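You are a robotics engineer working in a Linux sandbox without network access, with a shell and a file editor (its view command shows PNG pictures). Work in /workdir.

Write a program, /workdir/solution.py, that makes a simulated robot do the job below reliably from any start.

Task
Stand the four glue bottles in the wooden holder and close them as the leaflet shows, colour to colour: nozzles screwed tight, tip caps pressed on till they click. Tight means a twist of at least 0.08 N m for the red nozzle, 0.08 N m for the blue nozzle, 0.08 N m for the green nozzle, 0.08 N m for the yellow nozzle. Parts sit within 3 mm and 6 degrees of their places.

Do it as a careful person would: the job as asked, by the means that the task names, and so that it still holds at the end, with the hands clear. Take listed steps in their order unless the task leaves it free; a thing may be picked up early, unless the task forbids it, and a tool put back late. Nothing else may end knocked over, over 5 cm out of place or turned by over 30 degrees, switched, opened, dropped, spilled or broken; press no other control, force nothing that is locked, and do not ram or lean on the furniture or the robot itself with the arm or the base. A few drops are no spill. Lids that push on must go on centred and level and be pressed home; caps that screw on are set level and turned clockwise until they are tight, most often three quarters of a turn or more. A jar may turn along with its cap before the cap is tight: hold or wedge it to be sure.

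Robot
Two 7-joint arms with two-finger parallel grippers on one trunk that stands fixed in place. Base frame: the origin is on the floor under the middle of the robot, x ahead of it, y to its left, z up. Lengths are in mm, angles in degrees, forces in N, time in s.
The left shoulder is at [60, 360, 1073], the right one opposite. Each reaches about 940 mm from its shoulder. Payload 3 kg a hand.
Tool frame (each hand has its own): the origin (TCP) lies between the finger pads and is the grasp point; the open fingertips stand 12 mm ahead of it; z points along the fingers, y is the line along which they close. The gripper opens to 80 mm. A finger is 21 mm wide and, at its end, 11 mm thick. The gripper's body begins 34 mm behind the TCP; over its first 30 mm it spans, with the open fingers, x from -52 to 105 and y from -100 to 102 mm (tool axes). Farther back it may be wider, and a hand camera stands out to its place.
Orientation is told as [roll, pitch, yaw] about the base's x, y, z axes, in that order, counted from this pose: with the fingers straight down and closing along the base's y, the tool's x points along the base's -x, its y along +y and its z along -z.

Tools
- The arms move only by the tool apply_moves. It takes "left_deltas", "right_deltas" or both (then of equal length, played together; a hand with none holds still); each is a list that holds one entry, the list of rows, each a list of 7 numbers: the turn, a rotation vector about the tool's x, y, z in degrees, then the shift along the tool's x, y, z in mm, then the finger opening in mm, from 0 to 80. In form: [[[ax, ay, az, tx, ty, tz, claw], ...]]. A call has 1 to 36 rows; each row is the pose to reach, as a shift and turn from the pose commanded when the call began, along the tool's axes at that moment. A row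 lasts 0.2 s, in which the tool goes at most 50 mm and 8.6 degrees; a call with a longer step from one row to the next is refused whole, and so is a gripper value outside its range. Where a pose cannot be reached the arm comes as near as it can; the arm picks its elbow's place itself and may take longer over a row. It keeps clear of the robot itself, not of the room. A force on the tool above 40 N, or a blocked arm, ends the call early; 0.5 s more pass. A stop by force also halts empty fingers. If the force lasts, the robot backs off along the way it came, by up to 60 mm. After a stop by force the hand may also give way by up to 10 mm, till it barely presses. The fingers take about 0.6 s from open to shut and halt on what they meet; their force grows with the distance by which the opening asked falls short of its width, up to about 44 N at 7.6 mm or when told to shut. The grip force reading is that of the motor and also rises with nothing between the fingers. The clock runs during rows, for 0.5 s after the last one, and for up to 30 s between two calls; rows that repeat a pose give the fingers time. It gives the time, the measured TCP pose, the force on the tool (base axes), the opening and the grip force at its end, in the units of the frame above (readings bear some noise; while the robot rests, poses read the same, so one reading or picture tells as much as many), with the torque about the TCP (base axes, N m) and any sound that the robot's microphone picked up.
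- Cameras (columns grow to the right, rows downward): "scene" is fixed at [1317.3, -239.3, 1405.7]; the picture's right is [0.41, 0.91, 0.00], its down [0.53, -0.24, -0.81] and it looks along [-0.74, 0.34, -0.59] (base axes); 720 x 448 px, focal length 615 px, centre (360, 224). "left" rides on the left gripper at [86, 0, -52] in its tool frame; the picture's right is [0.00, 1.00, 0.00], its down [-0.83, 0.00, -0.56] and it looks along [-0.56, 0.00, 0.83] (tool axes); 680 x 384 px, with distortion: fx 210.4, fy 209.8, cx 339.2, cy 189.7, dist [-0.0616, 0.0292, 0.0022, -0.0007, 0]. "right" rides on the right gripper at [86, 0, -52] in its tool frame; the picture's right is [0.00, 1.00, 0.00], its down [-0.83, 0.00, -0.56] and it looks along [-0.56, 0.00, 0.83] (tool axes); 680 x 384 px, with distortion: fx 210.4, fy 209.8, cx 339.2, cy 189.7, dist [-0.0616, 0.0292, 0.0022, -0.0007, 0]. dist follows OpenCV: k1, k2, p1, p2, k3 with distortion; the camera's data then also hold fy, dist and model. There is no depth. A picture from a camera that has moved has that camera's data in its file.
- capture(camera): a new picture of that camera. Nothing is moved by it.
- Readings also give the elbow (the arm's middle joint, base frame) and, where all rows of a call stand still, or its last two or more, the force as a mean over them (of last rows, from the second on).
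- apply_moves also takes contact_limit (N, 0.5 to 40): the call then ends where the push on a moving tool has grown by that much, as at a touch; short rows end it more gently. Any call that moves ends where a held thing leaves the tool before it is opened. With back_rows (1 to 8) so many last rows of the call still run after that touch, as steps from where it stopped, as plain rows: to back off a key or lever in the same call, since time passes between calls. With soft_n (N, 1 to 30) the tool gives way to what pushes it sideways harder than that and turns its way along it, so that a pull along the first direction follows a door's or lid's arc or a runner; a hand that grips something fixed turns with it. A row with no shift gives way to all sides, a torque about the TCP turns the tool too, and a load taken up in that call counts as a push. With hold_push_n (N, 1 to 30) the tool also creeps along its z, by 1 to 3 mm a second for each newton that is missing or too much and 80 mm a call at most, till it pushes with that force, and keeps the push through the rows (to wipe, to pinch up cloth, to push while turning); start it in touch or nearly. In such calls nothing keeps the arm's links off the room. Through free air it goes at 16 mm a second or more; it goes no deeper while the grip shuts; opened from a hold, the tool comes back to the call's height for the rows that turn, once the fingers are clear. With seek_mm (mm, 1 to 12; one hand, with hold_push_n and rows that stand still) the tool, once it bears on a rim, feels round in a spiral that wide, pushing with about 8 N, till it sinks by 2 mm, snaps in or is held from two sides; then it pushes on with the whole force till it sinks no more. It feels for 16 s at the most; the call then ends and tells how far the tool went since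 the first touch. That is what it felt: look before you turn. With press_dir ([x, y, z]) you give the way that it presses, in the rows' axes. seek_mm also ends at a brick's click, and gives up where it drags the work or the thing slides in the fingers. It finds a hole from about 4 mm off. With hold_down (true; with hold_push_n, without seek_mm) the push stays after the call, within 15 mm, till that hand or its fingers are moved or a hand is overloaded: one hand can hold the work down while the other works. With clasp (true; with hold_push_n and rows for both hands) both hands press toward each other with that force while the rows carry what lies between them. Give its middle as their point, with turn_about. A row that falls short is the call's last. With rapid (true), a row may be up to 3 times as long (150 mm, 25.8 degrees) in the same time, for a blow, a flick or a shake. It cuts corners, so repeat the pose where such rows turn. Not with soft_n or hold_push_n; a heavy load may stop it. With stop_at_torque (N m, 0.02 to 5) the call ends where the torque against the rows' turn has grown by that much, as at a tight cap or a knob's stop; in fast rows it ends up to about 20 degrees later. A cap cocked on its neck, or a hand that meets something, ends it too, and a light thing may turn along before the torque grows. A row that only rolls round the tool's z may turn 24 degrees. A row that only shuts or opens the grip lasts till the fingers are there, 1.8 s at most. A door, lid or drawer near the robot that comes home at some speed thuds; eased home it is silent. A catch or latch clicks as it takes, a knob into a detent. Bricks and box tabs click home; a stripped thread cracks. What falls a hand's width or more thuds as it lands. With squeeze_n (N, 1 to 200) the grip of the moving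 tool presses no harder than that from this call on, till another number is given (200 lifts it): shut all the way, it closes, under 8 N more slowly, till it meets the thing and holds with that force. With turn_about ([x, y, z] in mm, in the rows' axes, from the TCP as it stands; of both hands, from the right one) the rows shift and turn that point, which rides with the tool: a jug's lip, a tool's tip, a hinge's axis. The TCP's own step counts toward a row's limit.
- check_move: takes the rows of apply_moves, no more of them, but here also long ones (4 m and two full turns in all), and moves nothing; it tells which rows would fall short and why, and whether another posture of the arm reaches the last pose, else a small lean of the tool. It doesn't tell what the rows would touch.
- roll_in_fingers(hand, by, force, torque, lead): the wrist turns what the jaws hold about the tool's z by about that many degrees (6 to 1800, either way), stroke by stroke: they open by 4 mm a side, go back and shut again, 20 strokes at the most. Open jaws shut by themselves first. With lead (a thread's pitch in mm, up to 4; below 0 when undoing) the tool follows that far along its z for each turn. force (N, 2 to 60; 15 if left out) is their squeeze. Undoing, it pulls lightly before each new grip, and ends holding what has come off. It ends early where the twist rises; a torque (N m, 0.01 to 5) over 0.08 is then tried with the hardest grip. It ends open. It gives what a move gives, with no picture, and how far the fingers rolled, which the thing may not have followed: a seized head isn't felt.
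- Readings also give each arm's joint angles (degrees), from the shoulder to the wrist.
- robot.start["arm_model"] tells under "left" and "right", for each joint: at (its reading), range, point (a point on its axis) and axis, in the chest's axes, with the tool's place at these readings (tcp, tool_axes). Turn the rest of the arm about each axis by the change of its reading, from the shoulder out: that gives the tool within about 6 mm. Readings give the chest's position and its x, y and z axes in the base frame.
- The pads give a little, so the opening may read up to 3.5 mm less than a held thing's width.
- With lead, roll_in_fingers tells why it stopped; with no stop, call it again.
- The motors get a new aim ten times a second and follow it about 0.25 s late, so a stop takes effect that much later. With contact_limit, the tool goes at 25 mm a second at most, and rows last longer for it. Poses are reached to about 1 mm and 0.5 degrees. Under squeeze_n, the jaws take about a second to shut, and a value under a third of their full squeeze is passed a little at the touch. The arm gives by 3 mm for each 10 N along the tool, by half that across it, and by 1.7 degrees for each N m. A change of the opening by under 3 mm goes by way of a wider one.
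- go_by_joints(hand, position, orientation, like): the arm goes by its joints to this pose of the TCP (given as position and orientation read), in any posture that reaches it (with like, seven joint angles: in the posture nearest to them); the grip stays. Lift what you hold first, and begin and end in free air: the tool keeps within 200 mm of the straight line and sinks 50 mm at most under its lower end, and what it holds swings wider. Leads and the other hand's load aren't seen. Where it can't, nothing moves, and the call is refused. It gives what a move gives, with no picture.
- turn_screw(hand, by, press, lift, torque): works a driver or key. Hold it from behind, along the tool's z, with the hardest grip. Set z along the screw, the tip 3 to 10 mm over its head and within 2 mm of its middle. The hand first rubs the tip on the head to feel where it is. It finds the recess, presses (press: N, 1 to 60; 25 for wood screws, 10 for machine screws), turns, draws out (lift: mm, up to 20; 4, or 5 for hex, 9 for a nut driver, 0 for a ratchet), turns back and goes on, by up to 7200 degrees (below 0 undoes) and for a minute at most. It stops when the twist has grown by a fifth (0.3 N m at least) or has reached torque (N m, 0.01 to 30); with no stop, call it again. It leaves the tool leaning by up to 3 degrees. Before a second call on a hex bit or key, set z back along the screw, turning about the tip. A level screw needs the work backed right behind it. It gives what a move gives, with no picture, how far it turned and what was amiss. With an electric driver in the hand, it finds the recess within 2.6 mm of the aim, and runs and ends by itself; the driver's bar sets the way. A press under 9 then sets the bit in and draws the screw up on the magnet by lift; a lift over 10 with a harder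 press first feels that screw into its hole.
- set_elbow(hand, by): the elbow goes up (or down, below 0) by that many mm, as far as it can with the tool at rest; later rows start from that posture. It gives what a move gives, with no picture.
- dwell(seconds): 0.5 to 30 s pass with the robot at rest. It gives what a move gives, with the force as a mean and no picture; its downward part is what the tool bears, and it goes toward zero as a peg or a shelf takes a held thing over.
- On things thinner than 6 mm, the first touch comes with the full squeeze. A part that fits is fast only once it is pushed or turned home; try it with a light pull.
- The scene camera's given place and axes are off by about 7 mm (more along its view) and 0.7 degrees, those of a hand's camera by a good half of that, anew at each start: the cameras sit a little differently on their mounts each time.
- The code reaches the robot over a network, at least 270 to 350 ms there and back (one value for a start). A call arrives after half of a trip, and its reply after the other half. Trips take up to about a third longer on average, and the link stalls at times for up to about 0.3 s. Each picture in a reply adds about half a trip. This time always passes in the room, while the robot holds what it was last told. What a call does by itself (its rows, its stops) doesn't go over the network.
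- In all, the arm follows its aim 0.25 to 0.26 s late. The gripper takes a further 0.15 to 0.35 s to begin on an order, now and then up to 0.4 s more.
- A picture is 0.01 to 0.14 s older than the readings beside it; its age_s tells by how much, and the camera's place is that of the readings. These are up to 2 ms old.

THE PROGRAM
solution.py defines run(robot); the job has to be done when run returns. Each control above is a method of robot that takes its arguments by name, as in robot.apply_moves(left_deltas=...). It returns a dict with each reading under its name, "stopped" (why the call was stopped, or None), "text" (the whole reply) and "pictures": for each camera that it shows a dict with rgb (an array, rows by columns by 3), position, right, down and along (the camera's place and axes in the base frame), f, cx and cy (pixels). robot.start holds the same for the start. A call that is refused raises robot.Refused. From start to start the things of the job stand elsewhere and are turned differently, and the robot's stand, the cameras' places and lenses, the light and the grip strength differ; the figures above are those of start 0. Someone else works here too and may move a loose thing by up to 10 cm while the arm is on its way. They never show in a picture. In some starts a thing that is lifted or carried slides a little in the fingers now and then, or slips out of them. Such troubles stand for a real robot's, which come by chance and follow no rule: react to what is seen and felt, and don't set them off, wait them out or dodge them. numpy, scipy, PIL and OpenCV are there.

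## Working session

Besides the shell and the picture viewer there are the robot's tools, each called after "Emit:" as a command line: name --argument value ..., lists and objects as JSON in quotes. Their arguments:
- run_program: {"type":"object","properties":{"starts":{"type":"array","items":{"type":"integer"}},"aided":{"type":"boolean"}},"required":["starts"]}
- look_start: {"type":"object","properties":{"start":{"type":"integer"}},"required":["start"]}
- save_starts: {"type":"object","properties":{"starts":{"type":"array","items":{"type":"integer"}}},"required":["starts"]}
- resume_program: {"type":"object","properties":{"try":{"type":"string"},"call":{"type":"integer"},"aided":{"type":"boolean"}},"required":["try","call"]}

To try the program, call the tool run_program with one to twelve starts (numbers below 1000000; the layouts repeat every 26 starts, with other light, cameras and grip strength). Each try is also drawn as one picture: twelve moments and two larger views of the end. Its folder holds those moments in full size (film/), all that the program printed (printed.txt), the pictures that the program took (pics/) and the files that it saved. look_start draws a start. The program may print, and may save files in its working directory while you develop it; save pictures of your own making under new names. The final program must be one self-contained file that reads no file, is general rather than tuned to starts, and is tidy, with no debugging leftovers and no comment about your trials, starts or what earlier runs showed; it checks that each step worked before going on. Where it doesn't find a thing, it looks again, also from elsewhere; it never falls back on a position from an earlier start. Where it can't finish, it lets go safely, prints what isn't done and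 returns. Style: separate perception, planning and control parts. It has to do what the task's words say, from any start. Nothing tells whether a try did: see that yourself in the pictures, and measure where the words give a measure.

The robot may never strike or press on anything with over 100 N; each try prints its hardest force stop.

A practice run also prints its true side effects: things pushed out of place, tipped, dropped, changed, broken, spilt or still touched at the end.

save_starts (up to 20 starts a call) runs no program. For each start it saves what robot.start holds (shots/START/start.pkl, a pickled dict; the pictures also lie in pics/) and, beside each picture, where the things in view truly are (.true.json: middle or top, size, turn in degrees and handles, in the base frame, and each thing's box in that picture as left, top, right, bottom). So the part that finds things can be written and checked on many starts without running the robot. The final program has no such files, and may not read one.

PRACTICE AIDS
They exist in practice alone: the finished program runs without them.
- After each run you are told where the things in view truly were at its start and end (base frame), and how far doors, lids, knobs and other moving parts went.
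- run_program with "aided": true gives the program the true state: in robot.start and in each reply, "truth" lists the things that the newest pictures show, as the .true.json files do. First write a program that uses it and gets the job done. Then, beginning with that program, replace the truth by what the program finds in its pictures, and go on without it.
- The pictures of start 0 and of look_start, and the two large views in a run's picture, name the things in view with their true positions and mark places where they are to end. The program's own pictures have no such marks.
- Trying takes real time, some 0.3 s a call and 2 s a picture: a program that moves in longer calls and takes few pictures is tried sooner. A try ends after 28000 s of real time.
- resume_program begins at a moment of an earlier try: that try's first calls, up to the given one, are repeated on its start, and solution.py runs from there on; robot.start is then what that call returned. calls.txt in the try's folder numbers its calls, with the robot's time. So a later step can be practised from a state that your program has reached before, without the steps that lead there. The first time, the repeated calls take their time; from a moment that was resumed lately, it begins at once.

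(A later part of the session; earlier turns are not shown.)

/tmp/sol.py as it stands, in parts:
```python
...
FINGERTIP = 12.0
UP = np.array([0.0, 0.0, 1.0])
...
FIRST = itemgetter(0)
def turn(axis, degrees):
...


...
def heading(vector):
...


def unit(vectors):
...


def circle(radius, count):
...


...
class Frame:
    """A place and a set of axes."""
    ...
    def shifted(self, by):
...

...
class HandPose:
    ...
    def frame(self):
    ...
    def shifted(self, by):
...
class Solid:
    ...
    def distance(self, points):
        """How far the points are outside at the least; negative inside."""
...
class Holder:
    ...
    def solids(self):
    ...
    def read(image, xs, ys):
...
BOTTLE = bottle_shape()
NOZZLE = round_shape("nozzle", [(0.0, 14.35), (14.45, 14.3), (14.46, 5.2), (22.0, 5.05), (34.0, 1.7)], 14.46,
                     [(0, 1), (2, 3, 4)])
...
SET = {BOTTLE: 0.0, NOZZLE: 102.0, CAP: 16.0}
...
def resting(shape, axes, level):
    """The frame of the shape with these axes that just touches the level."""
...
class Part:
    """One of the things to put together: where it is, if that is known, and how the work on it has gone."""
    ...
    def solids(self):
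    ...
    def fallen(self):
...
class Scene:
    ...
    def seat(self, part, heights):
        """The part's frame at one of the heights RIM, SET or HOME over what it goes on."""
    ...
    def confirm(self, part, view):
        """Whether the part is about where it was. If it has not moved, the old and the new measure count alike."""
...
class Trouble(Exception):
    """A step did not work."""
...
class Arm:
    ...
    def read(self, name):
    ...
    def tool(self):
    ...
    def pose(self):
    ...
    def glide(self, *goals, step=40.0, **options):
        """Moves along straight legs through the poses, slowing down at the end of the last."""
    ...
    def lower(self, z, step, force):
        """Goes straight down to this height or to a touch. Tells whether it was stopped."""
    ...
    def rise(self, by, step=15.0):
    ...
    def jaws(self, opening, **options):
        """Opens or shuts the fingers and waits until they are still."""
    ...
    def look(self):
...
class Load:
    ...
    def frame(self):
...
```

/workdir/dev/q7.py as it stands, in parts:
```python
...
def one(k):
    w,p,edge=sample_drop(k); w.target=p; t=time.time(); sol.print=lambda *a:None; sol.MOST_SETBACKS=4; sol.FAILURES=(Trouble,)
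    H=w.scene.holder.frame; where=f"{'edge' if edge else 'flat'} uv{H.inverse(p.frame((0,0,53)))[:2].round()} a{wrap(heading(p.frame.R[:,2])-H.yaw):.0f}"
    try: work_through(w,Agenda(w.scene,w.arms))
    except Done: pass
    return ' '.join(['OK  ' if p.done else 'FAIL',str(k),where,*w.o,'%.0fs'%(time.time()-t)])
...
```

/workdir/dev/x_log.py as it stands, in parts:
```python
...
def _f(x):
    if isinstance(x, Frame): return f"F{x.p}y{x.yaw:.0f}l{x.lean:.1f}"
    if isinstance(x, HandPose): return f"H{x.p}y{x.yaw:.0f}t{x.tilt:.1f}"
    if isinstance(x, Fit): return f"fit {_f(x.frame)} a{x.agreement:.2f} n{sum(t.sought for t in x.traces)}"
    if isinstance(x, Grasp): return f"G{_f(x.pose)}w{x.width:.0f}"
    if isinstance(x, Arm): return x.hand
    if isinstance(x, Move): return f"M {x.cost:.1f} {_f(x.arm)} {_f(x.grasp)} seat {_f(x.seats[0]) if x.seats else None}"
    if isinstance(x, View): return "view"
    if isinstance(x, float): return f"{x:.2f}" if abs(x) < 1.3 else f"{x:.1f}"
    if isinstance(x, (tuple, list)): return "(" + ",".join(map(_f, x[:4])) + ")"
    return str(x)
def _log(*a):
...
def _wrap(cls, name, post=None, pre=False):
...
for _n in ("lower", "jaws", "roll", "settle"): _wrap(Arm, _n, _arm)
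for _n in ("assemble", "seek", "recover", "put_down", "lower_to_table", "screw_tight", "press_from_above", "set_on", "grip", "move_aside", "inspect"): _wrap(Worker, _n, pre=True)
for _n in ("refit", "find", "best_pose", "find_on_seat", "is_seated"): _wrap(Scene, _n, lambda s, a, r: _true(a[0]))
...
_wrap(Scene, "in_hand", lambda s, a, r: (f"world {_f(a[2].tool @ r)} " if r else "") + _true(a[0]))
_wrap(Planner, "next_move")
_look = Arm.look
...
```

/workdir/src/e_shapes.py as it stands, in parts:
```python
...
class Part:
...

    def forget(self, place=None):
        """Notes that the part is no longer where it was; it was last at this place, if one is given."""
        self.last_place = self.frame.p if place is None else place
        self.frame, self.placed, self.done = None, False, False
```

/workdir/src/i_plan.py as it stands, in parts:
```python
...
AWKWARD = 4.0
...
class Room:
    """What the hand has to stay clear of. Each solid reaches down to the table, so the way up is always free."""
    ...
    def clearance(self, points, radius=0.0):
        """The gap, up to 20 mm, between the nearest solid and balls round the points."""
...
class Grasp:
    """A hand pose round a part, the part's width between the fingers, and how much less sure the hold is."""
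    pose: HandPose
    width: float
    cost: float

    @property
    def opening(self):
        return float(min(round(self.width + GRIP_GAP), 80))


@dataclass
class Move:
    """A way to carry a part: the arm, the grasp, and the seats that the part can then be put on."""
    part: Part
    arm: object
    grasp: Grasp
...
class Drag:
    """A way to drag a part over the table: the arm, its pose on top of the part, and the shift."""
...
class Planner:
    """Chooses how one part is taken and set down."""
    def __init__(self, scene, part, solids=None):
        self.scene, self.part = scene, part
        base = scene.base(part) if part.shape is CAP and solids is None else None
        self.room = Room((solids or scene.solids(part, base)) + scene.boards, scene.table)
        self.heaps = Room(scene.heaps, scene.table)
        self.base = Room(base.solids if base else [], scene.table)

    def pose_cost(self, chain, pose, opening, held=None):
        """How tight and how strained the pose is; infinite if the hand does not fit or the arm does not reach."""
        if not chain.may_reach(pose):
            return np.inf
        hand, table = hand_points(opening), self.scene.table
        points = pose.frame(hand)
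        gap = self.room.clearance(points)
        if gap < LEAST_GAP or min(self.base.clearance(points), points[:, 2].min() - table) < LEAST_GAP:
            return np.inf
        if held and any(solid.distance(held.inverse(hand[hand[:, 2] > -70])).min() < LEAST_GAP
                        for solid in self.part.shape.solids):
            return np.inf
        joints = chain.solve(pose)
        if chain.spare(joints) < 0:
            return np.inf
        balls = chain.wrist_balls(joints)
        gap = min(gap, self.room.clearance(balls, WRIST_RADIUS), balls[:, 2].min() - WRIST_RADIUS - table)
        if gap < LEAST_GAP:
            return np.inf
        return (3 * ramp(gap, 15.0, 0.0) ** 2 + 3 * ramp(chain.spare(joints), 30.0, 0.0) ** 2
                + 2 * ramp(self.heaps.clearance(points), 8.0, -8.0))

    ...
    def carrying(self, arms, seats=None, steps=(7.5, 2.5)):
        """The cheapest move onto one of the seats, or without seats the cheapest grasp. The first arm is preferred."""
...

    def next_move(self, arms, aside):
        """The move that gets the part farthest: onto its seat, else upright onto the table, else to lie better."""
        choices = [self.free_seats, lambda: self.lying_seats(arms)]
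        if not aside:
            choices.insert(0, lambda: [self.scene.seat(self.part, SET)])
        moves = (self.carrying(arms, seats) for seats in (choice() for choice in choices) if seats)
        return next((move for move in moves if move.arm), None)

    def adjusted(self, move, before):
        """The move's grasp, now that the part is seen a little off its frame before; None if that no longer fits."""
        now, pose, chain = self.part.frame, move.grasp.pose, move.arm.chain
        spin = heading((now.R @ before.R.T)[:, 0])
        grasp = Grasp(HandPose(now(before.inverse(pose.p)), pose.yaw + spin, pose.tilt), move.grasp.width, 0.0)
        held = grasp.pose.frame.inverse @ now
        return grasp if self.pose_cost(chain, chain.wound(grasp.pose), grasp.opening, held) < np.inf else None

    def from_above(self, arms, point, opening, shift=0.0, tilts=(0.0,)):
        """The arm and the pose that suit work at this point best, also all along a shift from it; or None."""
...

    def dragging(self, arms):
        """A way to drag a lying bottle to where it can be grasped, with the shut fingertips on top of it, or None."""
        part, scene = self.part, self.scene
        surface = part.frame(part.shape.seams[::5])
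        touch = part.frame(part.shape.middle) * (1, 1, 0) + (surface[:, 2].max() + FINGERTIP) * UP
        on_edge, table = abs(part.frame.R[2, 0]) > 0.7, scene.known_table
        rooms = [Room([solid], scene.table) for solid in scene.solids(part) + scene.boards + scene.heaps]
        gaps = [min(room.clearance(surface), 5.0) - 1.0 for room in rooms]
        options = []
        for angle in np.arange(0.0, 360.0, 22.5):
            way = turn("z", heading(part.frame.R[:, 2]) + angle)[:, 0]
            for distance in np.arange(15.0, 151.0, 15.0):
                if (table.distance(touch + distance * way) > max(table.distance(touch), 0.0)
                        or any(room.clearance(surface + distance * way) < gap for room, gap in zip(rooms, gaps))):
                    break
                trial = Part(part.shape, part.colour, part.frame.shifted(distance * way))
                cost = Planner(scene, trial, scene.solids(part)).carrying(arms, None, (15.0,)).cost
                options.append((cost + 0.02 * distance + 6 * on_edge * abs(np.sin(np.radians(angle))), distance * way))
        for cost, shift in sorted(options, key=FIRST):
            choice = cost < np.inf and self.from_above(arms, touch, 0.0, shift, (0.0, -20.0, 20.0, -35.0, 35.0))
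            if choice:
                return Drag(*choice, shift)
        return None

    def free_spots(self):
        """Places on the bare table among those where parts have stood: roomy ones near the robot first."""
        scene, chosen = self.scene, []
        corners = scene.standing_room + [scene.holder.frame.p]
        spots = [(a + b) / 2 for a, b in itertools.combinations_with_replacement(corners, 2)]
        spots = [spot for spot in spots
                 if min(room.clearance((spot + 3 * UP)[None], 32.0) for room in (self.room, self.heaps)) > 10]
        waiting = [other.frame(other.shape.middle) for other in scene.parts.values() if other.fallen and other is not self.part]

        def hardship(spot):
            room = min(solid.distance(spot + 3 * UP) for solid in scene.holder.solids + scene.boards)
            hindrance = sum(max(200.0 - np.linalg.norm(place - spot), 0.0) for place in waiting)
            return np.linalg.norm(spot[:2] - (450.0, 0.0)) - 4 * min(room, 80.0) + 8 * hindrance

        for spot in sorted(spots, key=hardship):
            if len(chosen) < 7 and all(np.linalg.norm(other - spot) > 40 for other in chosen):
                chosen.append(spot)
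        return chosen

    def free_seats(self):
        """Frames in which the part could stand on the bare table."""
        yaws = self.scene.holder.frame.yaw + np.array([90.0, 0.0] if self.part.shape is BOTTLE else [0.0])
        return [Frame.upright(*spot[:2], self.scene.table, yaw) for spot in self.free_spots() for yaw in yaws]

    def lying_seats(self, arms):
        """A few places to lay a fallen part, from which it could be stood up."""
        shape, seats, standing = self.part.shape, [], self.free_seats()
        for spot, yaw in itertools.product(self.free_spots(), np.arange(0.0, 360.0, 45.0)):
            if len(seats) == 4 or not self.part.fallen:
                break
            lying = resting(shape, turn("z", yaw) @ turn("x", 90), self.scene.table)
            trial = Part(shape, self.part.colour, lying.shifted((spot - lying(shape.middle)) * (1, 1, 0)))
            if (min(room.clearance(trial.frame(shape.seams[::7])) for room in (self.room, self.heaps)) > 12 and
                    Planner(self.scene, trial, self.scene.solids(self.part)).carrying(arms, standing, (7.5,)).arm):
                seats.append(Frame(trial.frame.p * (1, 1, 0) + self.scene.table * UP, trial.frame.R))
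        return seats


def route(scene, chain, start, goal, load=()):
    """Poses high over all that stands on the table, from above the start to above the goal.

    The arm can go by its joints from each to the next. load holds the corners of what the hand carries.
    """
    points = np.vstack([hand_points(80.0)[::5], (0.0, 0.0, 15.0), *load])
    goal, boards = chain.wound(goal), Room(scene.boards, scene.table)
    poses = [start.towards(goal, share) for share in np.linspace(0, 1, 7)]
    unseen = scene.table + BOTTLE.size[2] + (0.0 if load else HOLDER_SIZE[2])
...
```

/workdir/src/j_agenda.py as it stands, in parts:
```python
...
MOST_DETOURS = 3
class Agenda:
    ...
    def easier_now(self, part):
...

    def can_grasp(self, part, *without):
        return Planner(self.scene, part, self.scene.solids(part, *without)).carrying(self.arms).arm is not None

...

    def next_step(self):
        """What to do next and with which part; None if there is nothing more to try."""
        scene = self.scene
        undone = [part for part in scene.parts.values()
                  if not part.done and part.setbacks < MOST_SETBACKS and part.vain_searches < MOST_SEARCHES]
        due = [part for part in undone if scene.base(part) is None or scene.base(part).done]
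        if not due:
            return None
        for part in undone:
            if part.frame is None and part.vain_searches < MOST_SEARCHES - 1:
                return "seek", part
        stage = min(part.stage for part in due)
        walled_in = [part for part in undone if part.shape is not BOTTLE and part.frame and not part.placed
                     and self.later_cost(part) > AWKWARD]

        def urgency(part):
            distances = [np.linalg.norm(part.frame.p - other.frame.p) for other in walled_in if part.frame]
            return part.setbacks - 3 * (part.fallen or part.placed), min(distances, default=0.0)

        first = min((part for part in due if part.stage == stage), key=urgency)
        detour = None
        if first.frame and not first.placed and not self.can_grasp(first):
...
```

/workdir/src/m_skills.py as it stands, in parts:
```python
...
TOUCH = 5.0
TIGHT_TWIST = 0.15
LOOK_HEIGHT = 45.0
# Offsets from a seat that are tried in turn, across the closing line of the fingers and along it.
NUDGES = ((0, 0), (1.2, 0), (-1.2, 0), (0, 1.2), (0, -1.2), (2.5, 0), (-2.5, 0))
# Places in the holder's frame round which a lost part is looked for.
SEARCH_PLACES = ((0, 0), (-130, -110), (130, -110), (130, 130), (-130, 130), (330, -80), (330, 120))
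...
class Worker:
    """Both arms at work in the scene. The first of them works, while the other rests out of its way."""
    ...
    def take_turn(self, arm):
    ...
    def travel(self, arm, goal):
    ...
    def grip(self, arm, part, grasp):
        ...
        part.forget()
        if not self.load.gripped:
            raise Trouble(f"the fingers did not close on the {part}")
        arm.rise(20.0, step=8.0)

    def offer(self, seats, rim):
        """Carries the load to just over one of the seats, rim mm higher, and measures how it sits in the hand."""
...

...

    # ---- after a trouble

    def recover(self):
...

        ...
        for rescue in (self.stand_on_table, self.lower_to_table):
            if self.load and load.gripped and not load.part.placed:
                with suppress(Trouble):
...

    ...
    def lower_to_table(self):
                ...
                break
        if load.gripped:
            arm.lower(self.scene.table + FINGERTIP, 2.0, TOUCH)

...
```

```bash
cd /workdir; python3 - <<'E'
import re
def sub(f,a,b):
    s=open(f).read(); assert s.count(a)==1,(f,a,s.count(a)); open(f,'w').write(s.replace(a,b))
def between(f,a,b,new):
    s=open(f).read(); i=s.index(a); j=s.index(b,i); open(f,'w').write(s[:i]+new+s[j:])
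p='src/i_plan.py'
between(p,"    def next_move(","    def adjusted(",'''    def next_move(self, arms, aside):
        """The move that gets the part farthest: onto its seat, else upright onto the table, else to lie better."""
        def choices():
            if not aside:
                yield [self.scene.seat(self.part, SET)]
            if self.carrying(arms).arm:
                yield self.free_seats()
                yield from self.lying_seats(arms)

        moves = (self.carrying(arms, seats) for seats in choices() if seats)
        return next((move for move in moves if move.arm), None)

''')
between(p,"    def free_spots(","    def free_seats(",'''    def free_spots(self):
        """Places on the bare table: roomy ones near the robot first, away from any other part that has fallen."""
        scene, table, chosen = self.scene, self.scene.known_table, []
        xs, ys, _ = (np.arange(low, high, 15.0) for low, high in zip(table.corners.min(0), table.corners.max(0)))
        spots = np.array([(x, y, scene.table) for x in xs for y in ys])
        fixed, anything = (np.min([solid.distance(spots + 3 * UP) for solid in solids], axis=0) for solids in
                           (scene.holder.solids + scene.boards, self.room.solids + self.heaps.solids))
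        hardship = (np.linalg.norm(spots[:, :2] - (450.0, 0.0), axis=1) - 4 * np.minimum(fixed, 80.0)
                    - 6 * np.minimum(anything, 55.0) + 4 * np.maximum(table.distance(spots), -25.0))
        for other in scene.parts.values():
            if other.fallen and other is not self.part:
                hardship += 8 * np.maximum(200.0 - np.linalg.norm(spots - other.frame(other.shape.middle), axis=1), 0.0)
        free = (table.distance(spots) < 0) & (anything > self.part.shape.size[0] / 2 + 13)
        for spot in spots[free][np.argsort(hardship[free])]:
            if len(chosen) < 10 and all(np.linalg.norm(other - spot) > 50 for other in chosen):
                chosen.append(spot)
        return chosen

''')
between(p,"    def lying_seats(","def route(",'''    def lying_seats(self, arms):
        """For one free spot after another, the ways to lay a fallen part there from which it could be stood up."""
        shape, standing = self.part.shape, self.free_seats()
        roll = turn("z", 90 * (abs(self.part.frame.R[2, 0]) > 0.7))
        for spot in self.free_spots() if self.part.fallen else []:
            seats = []
            for yaw in np.arange(0.0, 360.0, 45.0):
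                lying = resting(shape, turn("z", yaw) @ turn("x", 90) @ roll, self.scene.table)
                trial = Part(shape, self.part.colour, lying.shifted((spot - lying(shape.middle)) * (1, 1, 0)))
                gap = min(room.clearance(trial.frame(shape.seams[::7])) for room in (self.room, self.heaps))
                if gap > 8 and Planner(self.scene, trial, self.solids).carrying(arms, standing, (7.5,)).arm:
                    seats.append(Frame(trial.frame.p * (1, 1, 0) + self.scene.table * UP, trial.frame.R))
            yield seats


''')
sub(p,"""        self.room = Room((solids or scene.solids(part, base)) + scene.boards, scene.table)
""","""        self.solids = solids or scene.solids(part, base)
        self.room = Room(self.solids + scene.boards, scene.table)
""")
sub(p,"rooms = [Room([solid], scene.table) for solid in scene.solids(part) + scene.boards + scene.heaps]","rooms = [Room([solid], scene.table) for solid in self.solids + scene.boards + scene.heaps]")
sub(p,"Planner(scene, trial, scene.solids(part)).carrying(arms, None, (15.0,))","Planner(scene, trial, self.solids).carrying(arms, None, (15.0,))")
a='src/j_agenda.py'
between(a,"    def can_grasp(","    def next_step(",'''    def can_move(self, part, *without):
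        return Planner(self.scene, part, self.scene.solids(part, *without)).next_move(self.arms, False) is not None

    def can_drag(self, part, *without):
        return (part.shape is BOTTLE and part.fallen and self.detours.count(part) < MOST_DETOURS
                and Planner(self.scene, part, self.scene.solids(part, *without)).dragging(self.arms) is not None)

    def make_room(self, part):
        """For a part that cannot be moved as it lies: to drag it clear, or to move aside what hems it in; or None."""
        if self.can_drag(part):
            return "drag", part
        others = [other for other in self.scene.parts.values()
                  if other is not part and other.frame and self.detours.count(other) < MOST_DETOURS
                  and (not other.placed or other.shape is BOTTLE and not self.scene.upper(other).placed)
                  and np.linalg.norm(other.frame.p - part.frame.p) < 300
                  and Planner(self.scene, other).next_move(self.arms, True)]
        others.sort(key=lambda other: np.linalg.norm(other.frame.p - part.frame(part.shape.middle)))
        for possible in (self.can_move, self.can_drag):
            if others and possible(part, *others):
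                return next(("move_aside", other) for count, other in enumerate(others, 1)
                            if possible(part, *others[:count]))
        return None

''')
s=open(a).read(); i=s.index("        first = min((part for part in due")
s=s[:i]+'''        queue = sorted((part for part in due if part.stage == stage), key=urgency)
        for part in queue:
            if part.frame and not part.placed and not self.can_move(part):
                detour = self.make_room(part)
                if detour is None:
                    continue
            else:
                detour = next((("move_aside", other) for other in walled_in if other.stage > stage and not part.fallen
                               and self.detours.count(other) < 2 and self.easier_now(other)), None)
            if detour:
                self.detours.append(detour[1])
            return detour or ("assemble", part)
        return "assemble", queue[0]
'''
s=s.replace("(not other.placed or other.shape is BOTTLE and not self.scene.upper(other).placed)","not (other.placed and (other.shape is not BOTTLE or self.scene.parts[NOZZLE, other.colour].placed))")
open(a,'w').write(s)
E
cd dev; sed -i 's/sol.MOST_SETBACKS=4/sol.MOST_SETBACKS=1/' q7.py; export OMP_NUM_THREADS=1 OPENBLAS_NUM_THREADS=1; timeout 570 python3 q7.py 4,11,14,37,48,50,65,74,27,38,73,35 2>&1 | cut -c1-250
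```

```text
FAIL 4 flat uv[167. 184.] a101 seat[yb w30 c0] NONE[gb] 83s
OK   11 flat uv[229. -67.] a-49 DRAG60t-35 DRAG15t-20 DRAG15t-20 lay[rb w57 c7] stand[rb w57 c3] seat[rb w30 c0] 65s
OK   14 flat uv[-83. 108.] a-176 ASIDE-stand[bb w30 c1] stand[rb w57 c7] seat[rb w30 c0] 51s
OK   37 flat uv[228.  19.] a65 ASIDE-stand[bb w30 c0] DRAG90t-20 DRAG15t-20 DRAG15t-20 ASIDE-stand[bn w29 c2] lay[rb w57 c3] stand[rb w57 c5] seat[rb w30 c1] 102s
OK   48 flat uv[-169.  146.] a123 lay[rb w57 c2] stand[rb w22 c8] seat[rb w30 c2] 37s
OK   50 flat uv[ 237. -159.] a-46 lay[yb w57 c12] stand[yb w57 c7] seat[yb w30 c3] 54s
OK   65 flat uv[-13.  84.] a-142 DRAG60t0 lay[rb w57 c6] stand[rb w57 c7] seat[rb w30 c0] 37s
OK   74 flat uv[-188.  -16.] a-71 lay[rb w22 c9] stand[rb w22 c8] seat[rb w30 c2] 23s
OK   27 flat uv[ 43. 147.] a6 ASIDE-stand[yb w30 c0] lay[rb w57 c2] stand[rb w22 c9] seat[rb w30 c0] 67s
OK   38 edge uv[204. 209.] a78 ASIDE-stand[yb w30 c1] DRAG75t20 lay[rb w22 c7] stand[rb w22 c8] seat[rb w30 c0] 44s
OK   73 flat uv[-73. -81.] a154 DRAG75t0 lay[yb w57 c3] stand[yb w57 c5] seat[yb w30 c1] 55s
OK   35 flat uv[44. 97.] a-68 DRAG60t20 lay[rb w57 c1] stand[rb w57 c3] seat[rb w30 c0] 46s
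```

```bash
cd /workdir; python3 - <<'E'
def sub(f,a,b):
    s=open(f).read(); assert s.count(a)==1,(f,a,s.count(a)); open(f,'w').write(s.replace(a,b))
def between(f,a,b,new):
    s=open(f).read(); i=s.index(a); j=s.index(b,i); open(f,'w').write(s[:i]+new+s[j:])
p='src/i_plan.py'
between(p,"    def lying_seats(","def route(",'''    def lying_seats(self, arms):
        """Lists of ways to lay a fallen part from which it could be stood up: easily, spot by spot, then at all."""
        shape, standing, awkward = self.part.shape, self.free_seats(), []
        roll = turn("z", 90 * self.part.on_edge)
        for spot in self.free_spots():
            easy = []
            for yaw in np.arange(0.0, 360.0, 45.0):
                lying = resting(shape, turn("z", yaw) @ turn("x", 90) @ roll, self.scene.table)
                frame = lying.shifted((spot - lying(shape.middle)) * (1, 1, 0))
                if min(room.clearance(frame(shape.seams[::7])) for room in (self.room, self.heaps)) > 8:
                    cost = self.supposing(frame).carrying(arms, standing, (7.5,)).cost
                    if cost < np.inf:
                        seat = Frame(frame.p * (1, 1, 0) + self.scene.table * UP, frame.R)
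                        (easy if cost < AWKWARD + 3 else awkward).append(seat)
            yield easy
        yield awkward


''')
sub(p,"""                yield self.free_seats()
                yield from self.lying_seats(arms)
""","""                yield self.free_seats()
                if self.part.fallen:
                    yield from self.lying_seats(arms)
""")
sub(p,"""    def pose_cost(self""",'''    def supposing(self, frame):
        """The planner for the part if it were at this frame."""
        return Planner(self.scene, Part(self.part.shape, self.part.colour, frame), self.solids)

    def pose_cost(self''')
between(p,"    def dragging(","    def free_spots(",'''    def slides(self):
        """The shifts by which the part can slide over the table without meeting anything."""
        scene, frame, table = self.scene, self.part.frame, self.scene.known_table
        surface, middle = frame(self.part.shape.seams[::5]), frame(self.part.shape.middle)
        rooms = [Room([solid], scene.table) for solid in self.solids + scene.boards + scene.heaps]
        gaps = [min(room.clearance(surface), 5.0) - 1.0 for room in rooms]

        def free(shift):
            return (table.distance(middle + shift) <= max(table.distance(middle), 0.0)
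                    and all(room.clearance(surface + shift) > gap for room, gap in zip(rooms, gaps)))

        for way in circle(1.0, 16) @ turn("z", heading(frame.R[:, 2])).T:
            yield from itertools.takewhile(free, np.outer(np.arange(15.0, 151.0, 15.0), way))

    def dragging(self, arms):
        """A way to drag a lying bottle, with the shut fingertips on top of it, to where it can be taken; or None."""
        frame, shape, drags = self.part.frame, self.part.shape, []
        touch = frame(shape.middle) * (1, 1, 0) + (frame(shape.seams)[:, 2].max() + FINGERTIP) * UP

        def cost(shift):
            toppling = 6 * self.part.on_edge * abs(unit(shift) @ frame.R[:, 1])
            grasping = self.supposing(frame.shifted(shift)).carrying(arms, None, (15.0,)).cost
            return grasping + toppling + 0.02 * np.linalg.norm(shift)

        for total, shift in sorted(((cost(shift), shift) for shift in self.slides()), key=FIRST):
            if total < np.inf and len(drags) < 4 and all(np.linalg.norm(shift - drag.shift) > 25 for drag in drags):
                choice = self.from_above(arms, touch, 0.0, shift, (0.0, -20.0, 20.0, -35.0, 35.0))
                drags += [Drag(*choice, shift)] if choice else []
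        useful = (drag for drag in drags if self.supposing(frame.shifted(drag.shift)).next_move(arms, False))
        return next(itertools.chain(useful, drags), None)

''')
sub('src/e_shapes.py',"""    def forget(self""",'''    @property
    def on_edge(self):
        """Whether it is a bottle that lies on a narrow side."""
        return self.shape is BOTTLE and abs(self.frame.R[2, 0]) > 0.7

    def forget(self''')
m='src/m_skills.py'
sub(m,"""    # ---- after a trouble
""",'''    def drag(self, part):
        """Drags a lying bottle clear, with the shut fingertips pressed on top of it. It is then looked for afresh."""
        drag = Planner(self.scene, part).dragging(self.arms)
        if drag is None:
            raise Trouble(f"there is no way to drag the {part}")
        arm = drag.arm
        self.take_turn(arm)
        arm.claw = 60.0
        self.travel(arm, drag.pose.shifted(LOOK_HEIGHT * UP))
        confirmed = self.scene.confirm(part, arm.look())
        part.forget(drag.pose.p + drag.shift / 2)
        if not confirmed:
            raise Trouble(f"the {part} is not where it was seen")
        arm.jaws(0.0, squeeze_n=15.0)
        if not arm.lower(drag.pose.p[2] - 20.0, 2.0, TOUCH) or arm.tool.p[2] > drag.pose.p[2] + 8.0:
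            raise Trouble(f"the fingertips did not come down on the {part}")
        pressing = arm.pose.shifted(-DRAG_PRESS * UP)
        arm.glide(pressing, step=2.0)
        arm.glide(pressing.shifted(drag.shift), step=3.0, contact_limit=10.0)
        arm.rise(LOOK_HEIGHT, step=8.0)

    # ---- after a trouble
''')
sub(m,"LOOK_HEIGHT = 45.0\n","LOOK_HEIGHT = 45.0\n# How far the hand is sent past the touch for dragging; the arm gives, and presses with about 8 N.\nDRAG_PRESS = 7.0\n")
# something between the fingers is never let go of in the air
sub(m,"""    @property
    def gripped(self):
        return self.grasp.width - 5.0 < self.arm.opening < self.grasp.width + 4.0
""",'''    @property
    def gripped(self):
        """Whether the fingers stand as wide as the grasp has them."""
        return self.grasp.width - 5.0 < self.arm.opening < self.grasp.width + 4.0

    @property
    def present(self):
        """Whether the fingers hold anything at all."""
        return self.arm.opening > 2.5
''')
sub(m,"""        if not self.load.gripped:
            raise Trouble(f"the fingers did not close on the {part}")
""","""        if not self.load.gripped:
            self.load = None
            arm.jaws(grasp.opening)
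            raise Trouble(f"the fingers did not close on the {part}")
""")
sub(m,"if self.load and load.gripped and not load.part.placed:","if self.load and load.present and not load.part.placed:")
sub(m,"""        if load.gripped:
            arm.lower(self.scene.table""","""        if load.present:
            arm.lower(self.scene.table""")
sub('dev/x_log.py','"move_aside", "inspect")','"move_aside", "inspect", "drag")')
sub('dev/x_log.py','_wrap(Planner, "next_move")','''_wrap(Planner, "dragging", lambda s, a, r: f"{r.arm.hand} {_f(r.pose)} {r.shift}" if r else "")
_take = Worker.take
def _take2(self, part, aside):
    try: return _take(self, part, aside)
    finally: _log("   took", part, _f(self.move) if self.move else None)
Worker.take = _take2''')
sub('dev/x_log.py','''    if isinstance(x, View): return "view"''','''    if isinstance(x, View): return "view"
    if isinstance(x, Drag): return "drag"''')
E
cd dev; export OMP_NUM_THREADS=1 OPENBLAS_NUM_THREADS=1; (timeout 3000 python3 q7.py 0 130 > /tmp/q7_b.txt 2>&1 &) ; sleep 570; grep -c OK /tmp/q7_b.txt; grep -v "^OK" /tmp/q7_b.txt | cut -c1-250; grep -c w22 /tmp/q7_b.txt;  tail -20 /tmp/q7_b.txt
```

```text
34
FAIL 4 flat uv[167. 184.] a101 seat[yb w30 c0] NONE[gb] 75s
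4
OK   15 edge uv[-209. -107.] a158 seat[yb w30 c5] 5s
OK   16 flat uv[-88. 203.] a149 DRAG60t20 stand[gb w57 c6] seat[gb w30 c1] 33s
OK   17 edge uv[ 86. 188.] a-39 lay[gb w30 c3] seat[gb w30 c5] 26s
OK   18 flat uv[-76. -94.] a-32 stand[yb w22 c8] seat[yb w30 c2] 15s
OK   19 flat uv[  -1. -146.] a-72 seat[gb w57 c5] 5s
OK   20 flat uv[-198.  144.] a171 stand[yb w57 c3] seat[yb w30 c2] 16s
OK   21 flat uv[-94. -97.] a95 DRAG45t-20 lay[bb w57 c6] stand[bb w57 c5] seat[bb w30 c1] 116s
OK   22 edge uv[143.  84.] a-142 lay[yb w30 c2] seat[yb w30 c5] 26s
OK   23 flat uv[ 47. 152.] a123 stand[rb w57 c7] seat[rb w30 c1] 15s
OK   24 flat uv[-216.   90.] a-144 seat[bb w57 c6] 6s
OK   25 edge uv[102. 134.] a-36 stand[gb w30 c5] seat[gb w30 c2] 11s
OK   26 edge uv[-23. 114.] a24 seat[yb w22 c7] 8s
OK   27 flat uv[ 43. 147.] a6 ASIDE-stand[yb w30 c0] lay[rb w57 c3] stand[rb w57 c5] seat[rb w30 c1] 68s
OK   28 flat uv[150. -93.] a120 stand[gb w57 c9] seat[gb w30 c2] 9s
OK   29 flat uv[ 95. 138.] a-93 stand[yb w57 c3] seat[yb w30 c1] 12s
OK   30 flat uv[-189.   25.] a-113 stand[rb w22 c8] seat[rb w30 c0] 14s
OK   31 edge uv[-59. 191.] a162 DRAG120t0 stand[gb w30 c4] seat[gb w30 c1] 25s
OK   32 flat uv[85. 96.] a-72 lay[yb w57 c2] seat[yb w57 c5] 30s
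OK   33 flat uv[ -11. -119.] a-9 DRAG15t0 stand[yb w57 c4] seat[yb w30 c3] 30s
OK   34 flat uv[ 65. -94.] a120 stand[rb w57 c5] seat[rb w30 c0] 11s
```

```bash
cd /workdir; cat /tmp/q7_b.txt | tail -30; pgrep -af q7.py; ls; wc -l src/*; cat dev/build.sh
```

```text
OK   5 flat uv[ 45. 101.] a-110 DRAG75t20 stand[gb w57 c9] seat[gb w30 c2] 24s
OK   6 flat uv[-96.  99.] a-87 lay[bb w57 c6] seat[bb w57 c7] 31s
OK   7 flat uv[-143.  -85.] a123 DRAG75t0 stand[yb w57 c4] seat[yb w30 c3] 45s
OK   8 flat uv[   5. -102.] a-127 stand[gb w57 c6] seat[gb w30 c2] 14s
OK   9 flat uv[-147.   94.] a-66 lay[bb w57 c3] stand[bb w57 c5] seat[bb w30 c1] 28s
OK   10 edge uv[-101.  215.] a155 DRAG135t0 stand[yb w30 c4] seat[yb w30 c1] 37s
OK   11 flat uv[229. -67.] a-49 DRAG60t-35 DRAG15t-20 DRAG15t-20 lay[rb w57 c7] stand[rb w57 c3] seat[rb w30 c0] 171s
OK   12 flat uv[ 32. 201.] a93 lay[gb w57 c2] stand[gb w57 c3] seat[gb w30 c1] 19s
OK   13 flat uv[  42. -174.] a-33 stand[yb w57 c5] seat[yb w30 c1] 16s
OK   14 flat uv[-83. 108.] a-176 ASIDE-stand[bb w30 c1] stand[rb w57 c7] seat[rb w30 c0] 49s
OK   15 edge uv[-209. -107.] a158 seat[yb w30 c5] 5s
OK   16 flat uv[-88. 203.] a149 DRAG60t20 stand[gb w57 c6] seat[gb w30 c1] 33s
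OK   17 edge uv[ 86. 188.] a-39 lay[gb w30 c3] seat[gb w30 c5] 26s
OK   18 flat uv[-76. -94.] a-32 stand[yb w22 c8] seat[yb w30 c2] 15s
OK   19 flat uv[  -1. -146.] a-72 seat[gb w57 c5] 5s
OK   20 flat uv[-198.  144.] a171 stand[yb w57 c3] seat[yb w30 c2] 16s
OK   21 flat uv[-94. -97.] a95 DRAG45t-20 lay[bb w57 c6] stand[bb w57 c5] seat[bb w30 c1] 116s
OK   22 edge uv[143.  84.] a-142 lay[yb w30 c2] seat[yb w30 c5] 26s
OK   23 flat uv[ 47. 152.] a123 stand[rb w57 c7] seat[rb w30 c1] 15s
OK   24 flat uv[-216.   90.] a-144 seat[bb w57 c6] 6s
OK   25 edge uv[102. 134.] a-36 stand[gb w30 c5] seat[gb w30 c2] 11s
OK   26 edge uv[-23. 114.] a24 seat[yb w22 c7] 8s
OK   27 flat uv[ 43. 147.] a6 ASIDE-stand[yb w30 c0] lay[rb w57 c3] stand[rb w57 c5] seat[rb w30 c1] 68s
OK   28 flat uv[150. -93.] a120 stand[gb w57 c9] seat[gb w30 c2] 9s
OK   29 flat uv[ 95. 138.] a-93 stand[yb w57 c3] seat[yb w30 c1] 12s
OK   30 flat uv[-189.   25.] a-113 stand[rb w22 c8] seat[rb w30 c0] 14s
OK   31 edge uv[-59. 191.] a162 DRAG120t0 stand[gb w30 c4] seat[gb w30 c1] 25s
OK   32 flat uv[85. 96.] a-72 lay[yb w57 c2] seat[yb w57 c5] 30s
OK   33 flat uv[ -11. -119.] a-9 DRAG15t0 stand[yb w57 c4] seat[yb w30 c3] 30s
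OK   34 flat uv[ 65. -94.] a120 stand[rb w57 c5] seat[rb w30 c0] 11s
2057 timeout 3000 python3 q7.py 0 130
dev
pics
runs
shots
solution.py
src
start0
   176 src/a_base.py
   136 src/b_view.py
   117 src/c_edges.py
   132 src/d_holder.py
   149 src/e_shapes.py
    78 src/f_search.py
   251 src/g_room.py
   111 src/h_kin.py
   358 src/i_plan.py
    91 src/j_agenda.py
   149 src/k_arm.py
   402 src/m_skills.py
    35 src/z_job.py
  2185 total
#!/bin/bash
cd /workdir; cat src/*.py "$@" > solution.py; python3 -c "import ast;ast.parse(open('/workdir/solution.py').read())"
```

```bash
cd /workdir; cat src/a_base.py src/b_view.py
```

```text
"""Stands four glue bottles in their holder, screws on the nozzles and presses on the tip caps.

The file has five parts: sizes and geometry, perception, planning, control, and the job that joins them.
Lengths are in mm, angles in degrees, forces in N.
"""
import itertools
from contextlib import suppress
from dataclasses import dataclass, field
from functools import cached_property, lru_cache
from operator import itemgetter

import cv2
import numpy as np
from scipy.sparse.csgraph import connected_components
from scipy.spatial import ConvexHull
from scipy.spatial.distance import cdist
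from scipy.spatial.transform import Rotation

# ======================================================================================================================
# Sizes and geometry
# ======================================================================================================================

HANDS = ("left", "right")
COLOURS = ("red", "blue", "green", "yellow")

# The holder's frame lies on the table under its middle: x along the pockets, the colour marks on the -y rail.
HOLDER_SIZE = np.array([254.4, 85.0, 37.8])
HOLDER_PLATE = np.array([302.0, 85.0, 8.0])
POCKET_SIZE = np.array([32.4, 59.4])
POCKET_X = 64.0 * (np.arange(4) - 1.5)
MARK_Y = (-41.2, -31.2)

FINGERTIP = 12.0
UP = np.array([0.0, 0.0, 1.0])
TOOL_DOWN = np.diag([-1.0, 1.0, -1.0])
FIRST = itemgetter(0)


def turn(axis, degrees):
    return Rotation.from_euler(axis, degrees, degrees=True).as_matrix()


def wrap(angle, period=360.0):
    return (angle + period / 2) % period - period / 2


def heading(vector):
    return float(np.degrees(np.arctan2(vector[1], vector[0])))


def unit(vectors):
    return vectors / np.maximum(np.linalg.norm(vectors, axis=-1, keepdims=True), 1e-9)


def circle(radius, count):
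    angles = np.linspace(0, 2 * np.pi, count, endpoint=False)
    return radius * np.c_[np.cos(angles), np.sin(angles), np.zeros(count)]


def ramp(values, zero, one):
    return np.clip((values - zero) / (one - zero), 0.0, 1.0)


@dataclass(frozen=True, eq=False)
class Frame:
    """A place and a set of axes."""
    p: np.ndarray
    R: np.ndarray

    @staticmethod
    def upright(x, y, z, yaw=0.0):
        return Frame(np.array([x, y, z], float), turn("z", yaw))

    @staticmethod
    def step(change):
        """The frame of a shift (three numbers) and a rotation vector (three more)."""
        return Frame(np.array(change[:3], float), cv2.Rodrigues(np.radians(np.array(change[3:6], float)))[0])

    def __matmul__(self, other):
        return Frame(self.p + self.R @ other.p, self.R @ other.R)

    def __call__(self, points):
        return np.asarray(points, float) @ self.R.T + self.p

    @property
    def inverse(self):
        return Frame(-self.R.T @ self.p, self.R.T)

    @property
    def change(self):
        return np.r_[self.p, Rotation.from_matrix(self.R).as_rotvec(degrees=True)]

    @property
    def yaw(self):
        return heading(self.R[:, 0])

    @property
    def lean(self):
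        """The angle between the frame's z and the vertical."""
        return float(np.degrees(np.arccos(np.clip(self.R[2, 2], -1.0, 1.0))))

    def shifted(self, by):
        return Frame(self.p + by, self.R)


@dataclass(frozen=True, eq=False)
class HandPose:
    """A tool pose with a level closing line: yaw about the vertical, then tilt about the closing line."""
    p: np.ndarray
    yaw: float
    tilt: float = 0.0

    @cached_property
    def frame(self):
        return Frame(np.asarray(self.p, float), turn("z", self.yaw) @ TOOL_DOWN @ turn("y", self.tilt))

    @staticmethod
    def nearest(frame):
        yaw = heading(frame.R[:, 1]) - 90.0
        rest = (turn("z", yaw) @ TOOL_DOWN).T @ frame.R
        return HandPose(frame.p, yaw, float(np.degrees(np.arctan2(rest[0, 2], rest[2, 2]))))

    def shifted(self, by):
        return HandPose(self.p + by, self.yaw, self.tilt)

    def at_height(self, z):
        return self.shifted((z - self.p[2]) * UP)

    def towards(self, other, share):
        return HandPose(self.p + share * (other.p - self.p), self.yaw + share * (other.yaw - self.yaw),
                        self.tilt + share * (other.tilt - self.tilt))


@dataclass(frozen=True, eq=False)
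class Solid:
    """A convex body: its corners, and the outward normals and offsets of its faces."""
    corners: np.ndarray
    normals: np.ndarray
    offsets: np.ndarray

    @staticmethod
    def around(corners):
        planes = np.unique(ConvexHull(corners).equations.round(3), axis=0)
        return Solid(np.array(corners, float), planes[:, :3], planes[:, 3])

    @staticmethod
    def box(low, high):
        return Solid.around(list(itertools.product(*zip(low, high))))

    def at(self, frame):
        normals = self.normals @ frame.R.T
        return Solid(frame(self.corners), normals, self.offsets - normals @ frame.p)

    def down_to(self, level):
        """The solid together with all that lies under it."""
        return Solid.around(np.vstack([self.corners, self.corners * (1, 1, 0) + level * UP]))

    def distance(self, points):
        """How far the points are outside at the least; negative inside."""
        return ((self.normals @ points.T).T + self.offsets).max(-1)

    def hides(self, points, eye, margin):
        """Whether the solid, grown by the margin, holds each point or stands between it and the eye."""
        outside = points @ self.normals.T + self.offsets - margin
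        rate = (eye - points) @ self.normals.T
        crossing = -outside / np.where(np.abs(rate) < 1e-9, 1e-9, rate)
        return (np.where(rate <= -1e-9, crossing, 0.0).max(1, initial=0.0)
                < np.where(rate > -1e-9, crossing, 1.0).min(1, initial=1.0))


def finger_solids(opening):
    """Convex pieces of the two fingers in the tool's frame."""
    sections = [(FINGERTIP, 9.0, 0.0, 11.0), (-6.0, 9.5, 0.0, 15.0), (-20.0, 10.5, 6.0, 23.0), (-36.0, 10.5, 0.0, 26.5)]
    rings = [np.array([(x, opening / 2 + y, z) for x in (-half, half) for y in (inner, outer)])
             for z, half, inner, outer in sections]
    return [Solid.around(np.vstack(pair) * (1, side, 1)) for pair in zip(rings, rings[1:]) for side in (-1, 1)]

# ======================================================================================================================
# Perception: cameras and pictures
# ======================================================================================================================

# Hue, the hue distances at which membership is full and nil, and the saturations at which it is nil and full.
HUES = {"red": (0, 9, 15, 0.30, 0.42), "blue": (222, 15, 25, 0.26, 0.38), "green": (130, 28, 42, 0.16, 0.27),
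        "yellow": (50, 9, 15, 0.32, 0.45), "wood": (25, 9, 15, 0.12, 0.22)}
# Mixes of red, green and blue that fall where a surface of that kind ends.
CHANNELS = {"red": (1.0, -1.0, 0.0), "blue": (-0.8, -0.2, 1.0), "green": (-0.9, 1.0, -0.1),
            "yellow": (0.2, 0.8, -1.0), "wood": (1.0, 0.0, -1.0), "dark": (-0.5, -0.35, -0.15),
            "any": (0.0, 0.0, 0.0)}


def white_balanced(rgb):
    """Scales red and blue so that the commonest near-grey of the brighter half becomes grey."""
    pixels = cv2.GaussianBlur(rgb, (0, 0), 1.0)[::4, ::4].reshape(-1, 3).astype(np.float32) + 1
    brightness = pixels.mean(1)
    pixels = pixels[(brightness >= np.percentile(brightness, 40)) & (pixels.min(1) < 250)]
    tint, cast = np.log(pixels[:, [0, 2]] / pixels[:, [1]]), np.zeros(2)
    for spread in (0.2, 0.12, 0.08, 0.06):
        weight = np.exp(-((tint - cast) ** 2).sum(1) / (2 * spread ** 2))
        cast = np.clip(weight @ tint / (weight.sum() + 1e-9), -0.2, 0.2)
    return (rgb * np.exp([-cast[0], 0.0, -cast[1]]) / 255).astype(np.float32)


def packed(values, kind=np.uint8):
    """Values of at most 1 as an image of whole numbers, which takes little memory."""
    return (np.clip(values, -1.0, 1.0) * np.iinfo(kind).max).round().astype(kind)


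def sample(image, uv, method=cv2.INTER_LINEAR):
    """The packed image's values at any array of pixel positions; zero outside."""
    flat = np.clip(uv.reshape(-1, 2), -9, 9999).astype(np.float32)
    count, width = len(flat), 1024
    grid = np.zeros((count // width + 1, width, 2), np.float32)
    grid.reshape(-1, 2)[:count] = flat
    values = cv2.remap(image, grid, None, method) / np.float32(np.iinfo(image.dtype).max)
    return values.reshape((-1,) + image.shape[2:])[:count].reshape(uv.shape[:-1] + image.shape[2:])


class Mount:
    """Where a camera sits on its hand: the place that the robot gives for it, and the error of that place."""

    def __init__(self, picture, tool):
        axes = np.array([picture["right"], picture["down"], picture["along"]], float).T
        self.given = tool.inverse @ Frame(np.array(picture["position"], float), Rotation.from_matrix(axes).as_matrix())
        self.error = Frame.step(np.zeros(6))


class View:
    """One picture, with the pose and the opening of the hand that took it."""

    def __init__(self, picture, mount, tool, opening):
        self.mount, self.tool, self.opening = mount, tool, opening
        self.focal = np.array([picture["f"], picture.get("fy", picture["f"])], float)
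        self.centre = np.array([picture["cx"], picture["cy"]], float) - 0.5
        self.distortion = np.array(picture.get("dist", np.zeros(5)), float)
        self.rgb = np.ascontiguousarray(picture["rgb"])

    @property
    def camera(self):
        return self.tool @ self.mount.given @ self.mount.error

    def project(self, points, camera=None):
        camera = camera or self.camera
        local = (points - camera.p) @ camera.R
        depth = np.maximum(local[..., 2], 1e-3)
        x, y = np.clip(local[..., 0] / depth, -4, 4), np.clip(local[..., 1] / depth, -4, 4)
        k1, k2, p1, p2, k3 = self.distortion
        r2 = x * x + y * y
        radial = 1 + r2 * (k1 + r2 * (k2 + r2 * k3))
        bent = np.stack([x * radial + 2 * p1 * x * y + p2 * (r2 + 2 * x * x),
                         y * radial + 2 * p2 * x * y + p1 * (r2 + 2 * y * y)], -1)
        return bent * self.focal + self.centre

    def rays(self, uv):
        lens = np.array([[self.focal[0], 0, self.centre[0]], [0, self.focal[1], self.centre[1]], [0, 0, 1]])
        flat = cv2.undistortPointsIter(np.array(uv, float).reshape(-1, 1, 2), lens, self.distortion, None, None,
                                       (cv2.TERM_CRITERIA_COUNT, 20, 0)).reshape(-1, 2)
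        return unit(np.c_[flat, np.ones(len(flat))] @ self.camera.R.T)

    def smoothed(self):
        return cv2.GaussianBlur(white_balanced(self.rgb), (0, 0), 0.6)

    @cached_property
    def colour(self):
        """For each colour, how much each pixel belongs to it; under "bright", how bright it is."""
        hue, saturation, value = cv2.split(cv2.cvtColor(self.smoothed(), cv2.COLOR_RGB2HSV))
        maps = {name: packed(ramp(np.abs(wrap(hue - middle)), nil, full) * ramp(saturation, pale, rich)
                             * ramp(value, 0.04, 0.08)) for name, (middle, full, nil, pale, rich) in HUES.items()}
        return {**maps, "bright": packed(value)}

    @cached_property
    def slopes(self):
        smooth = self.smoothed()
        return [packed(cv2.Scharr(smooth, -1, dx, 1 - dx, scale=1 / 32), np.int16) for dx in (1, 0)]

    def blobs(self, colour, mask=255):
        """The middles of the patches of one colour."""
        _, _, stats, middles = cv2.connectedComponentsWithStats(((self.colour[colour] & mask) > 127).astype(np.uint8))
        return middles[1:][stats[1:, cv2.CC_STAT_AREA] >= 6]

    @cached_property
    def fingers(self):
        return [solid.at(self.tool) for solid in finger_solids(self.opening)]

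    @cached_property
    def frame_mask(self):
        """Set but for the picture's border and the strip that the palm takes up."""
        palm = self.project(self.tool(np.linspace((21.0, -100.0, -34.0), (21.0, 100.0, -34.0), 21)))
        mask = np.zeros(self.rgb.shape[:2], np.uint8)
        mask[3:min(int(palm[:, 1].min()), len(mask) - 3), 3:-3] = 255
        return mask

    @cached_property
    def open_mask(self):
        """Set where the picture shows neither the palm nor the fingers and the shade close to them."""
        return self.without(self.frame_mask, [solid.corners for solid in self.fingers])

    def without(self, mask, bodies):
        """The mask, cleared in and just round the outlines of these sets of points."""
        mask = mask.copy()
        for points in bodies:
            if ((points - self.camera.p) @ self.camera.R[:, 2]).min() > 5:
                outline = cv2.convexHull(self.project(points).round().astype(np.int32))
                cv2.fillConvexPoly(mask, outline, 0)
                cv2.polylines(mask, [outline], True, 0, 3)
        return mask

    def shows(self, points, solids=()):
        """Which of these points are in the picture, clear of the hand and not behind the solids."""
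        shown = sample(self.open_mask, self.project(points)) > 0.99
        for solid in solids:
            shown[shown] = ~solid.hides(points[shown], self.camera.p, 0.8)
        return shown
```

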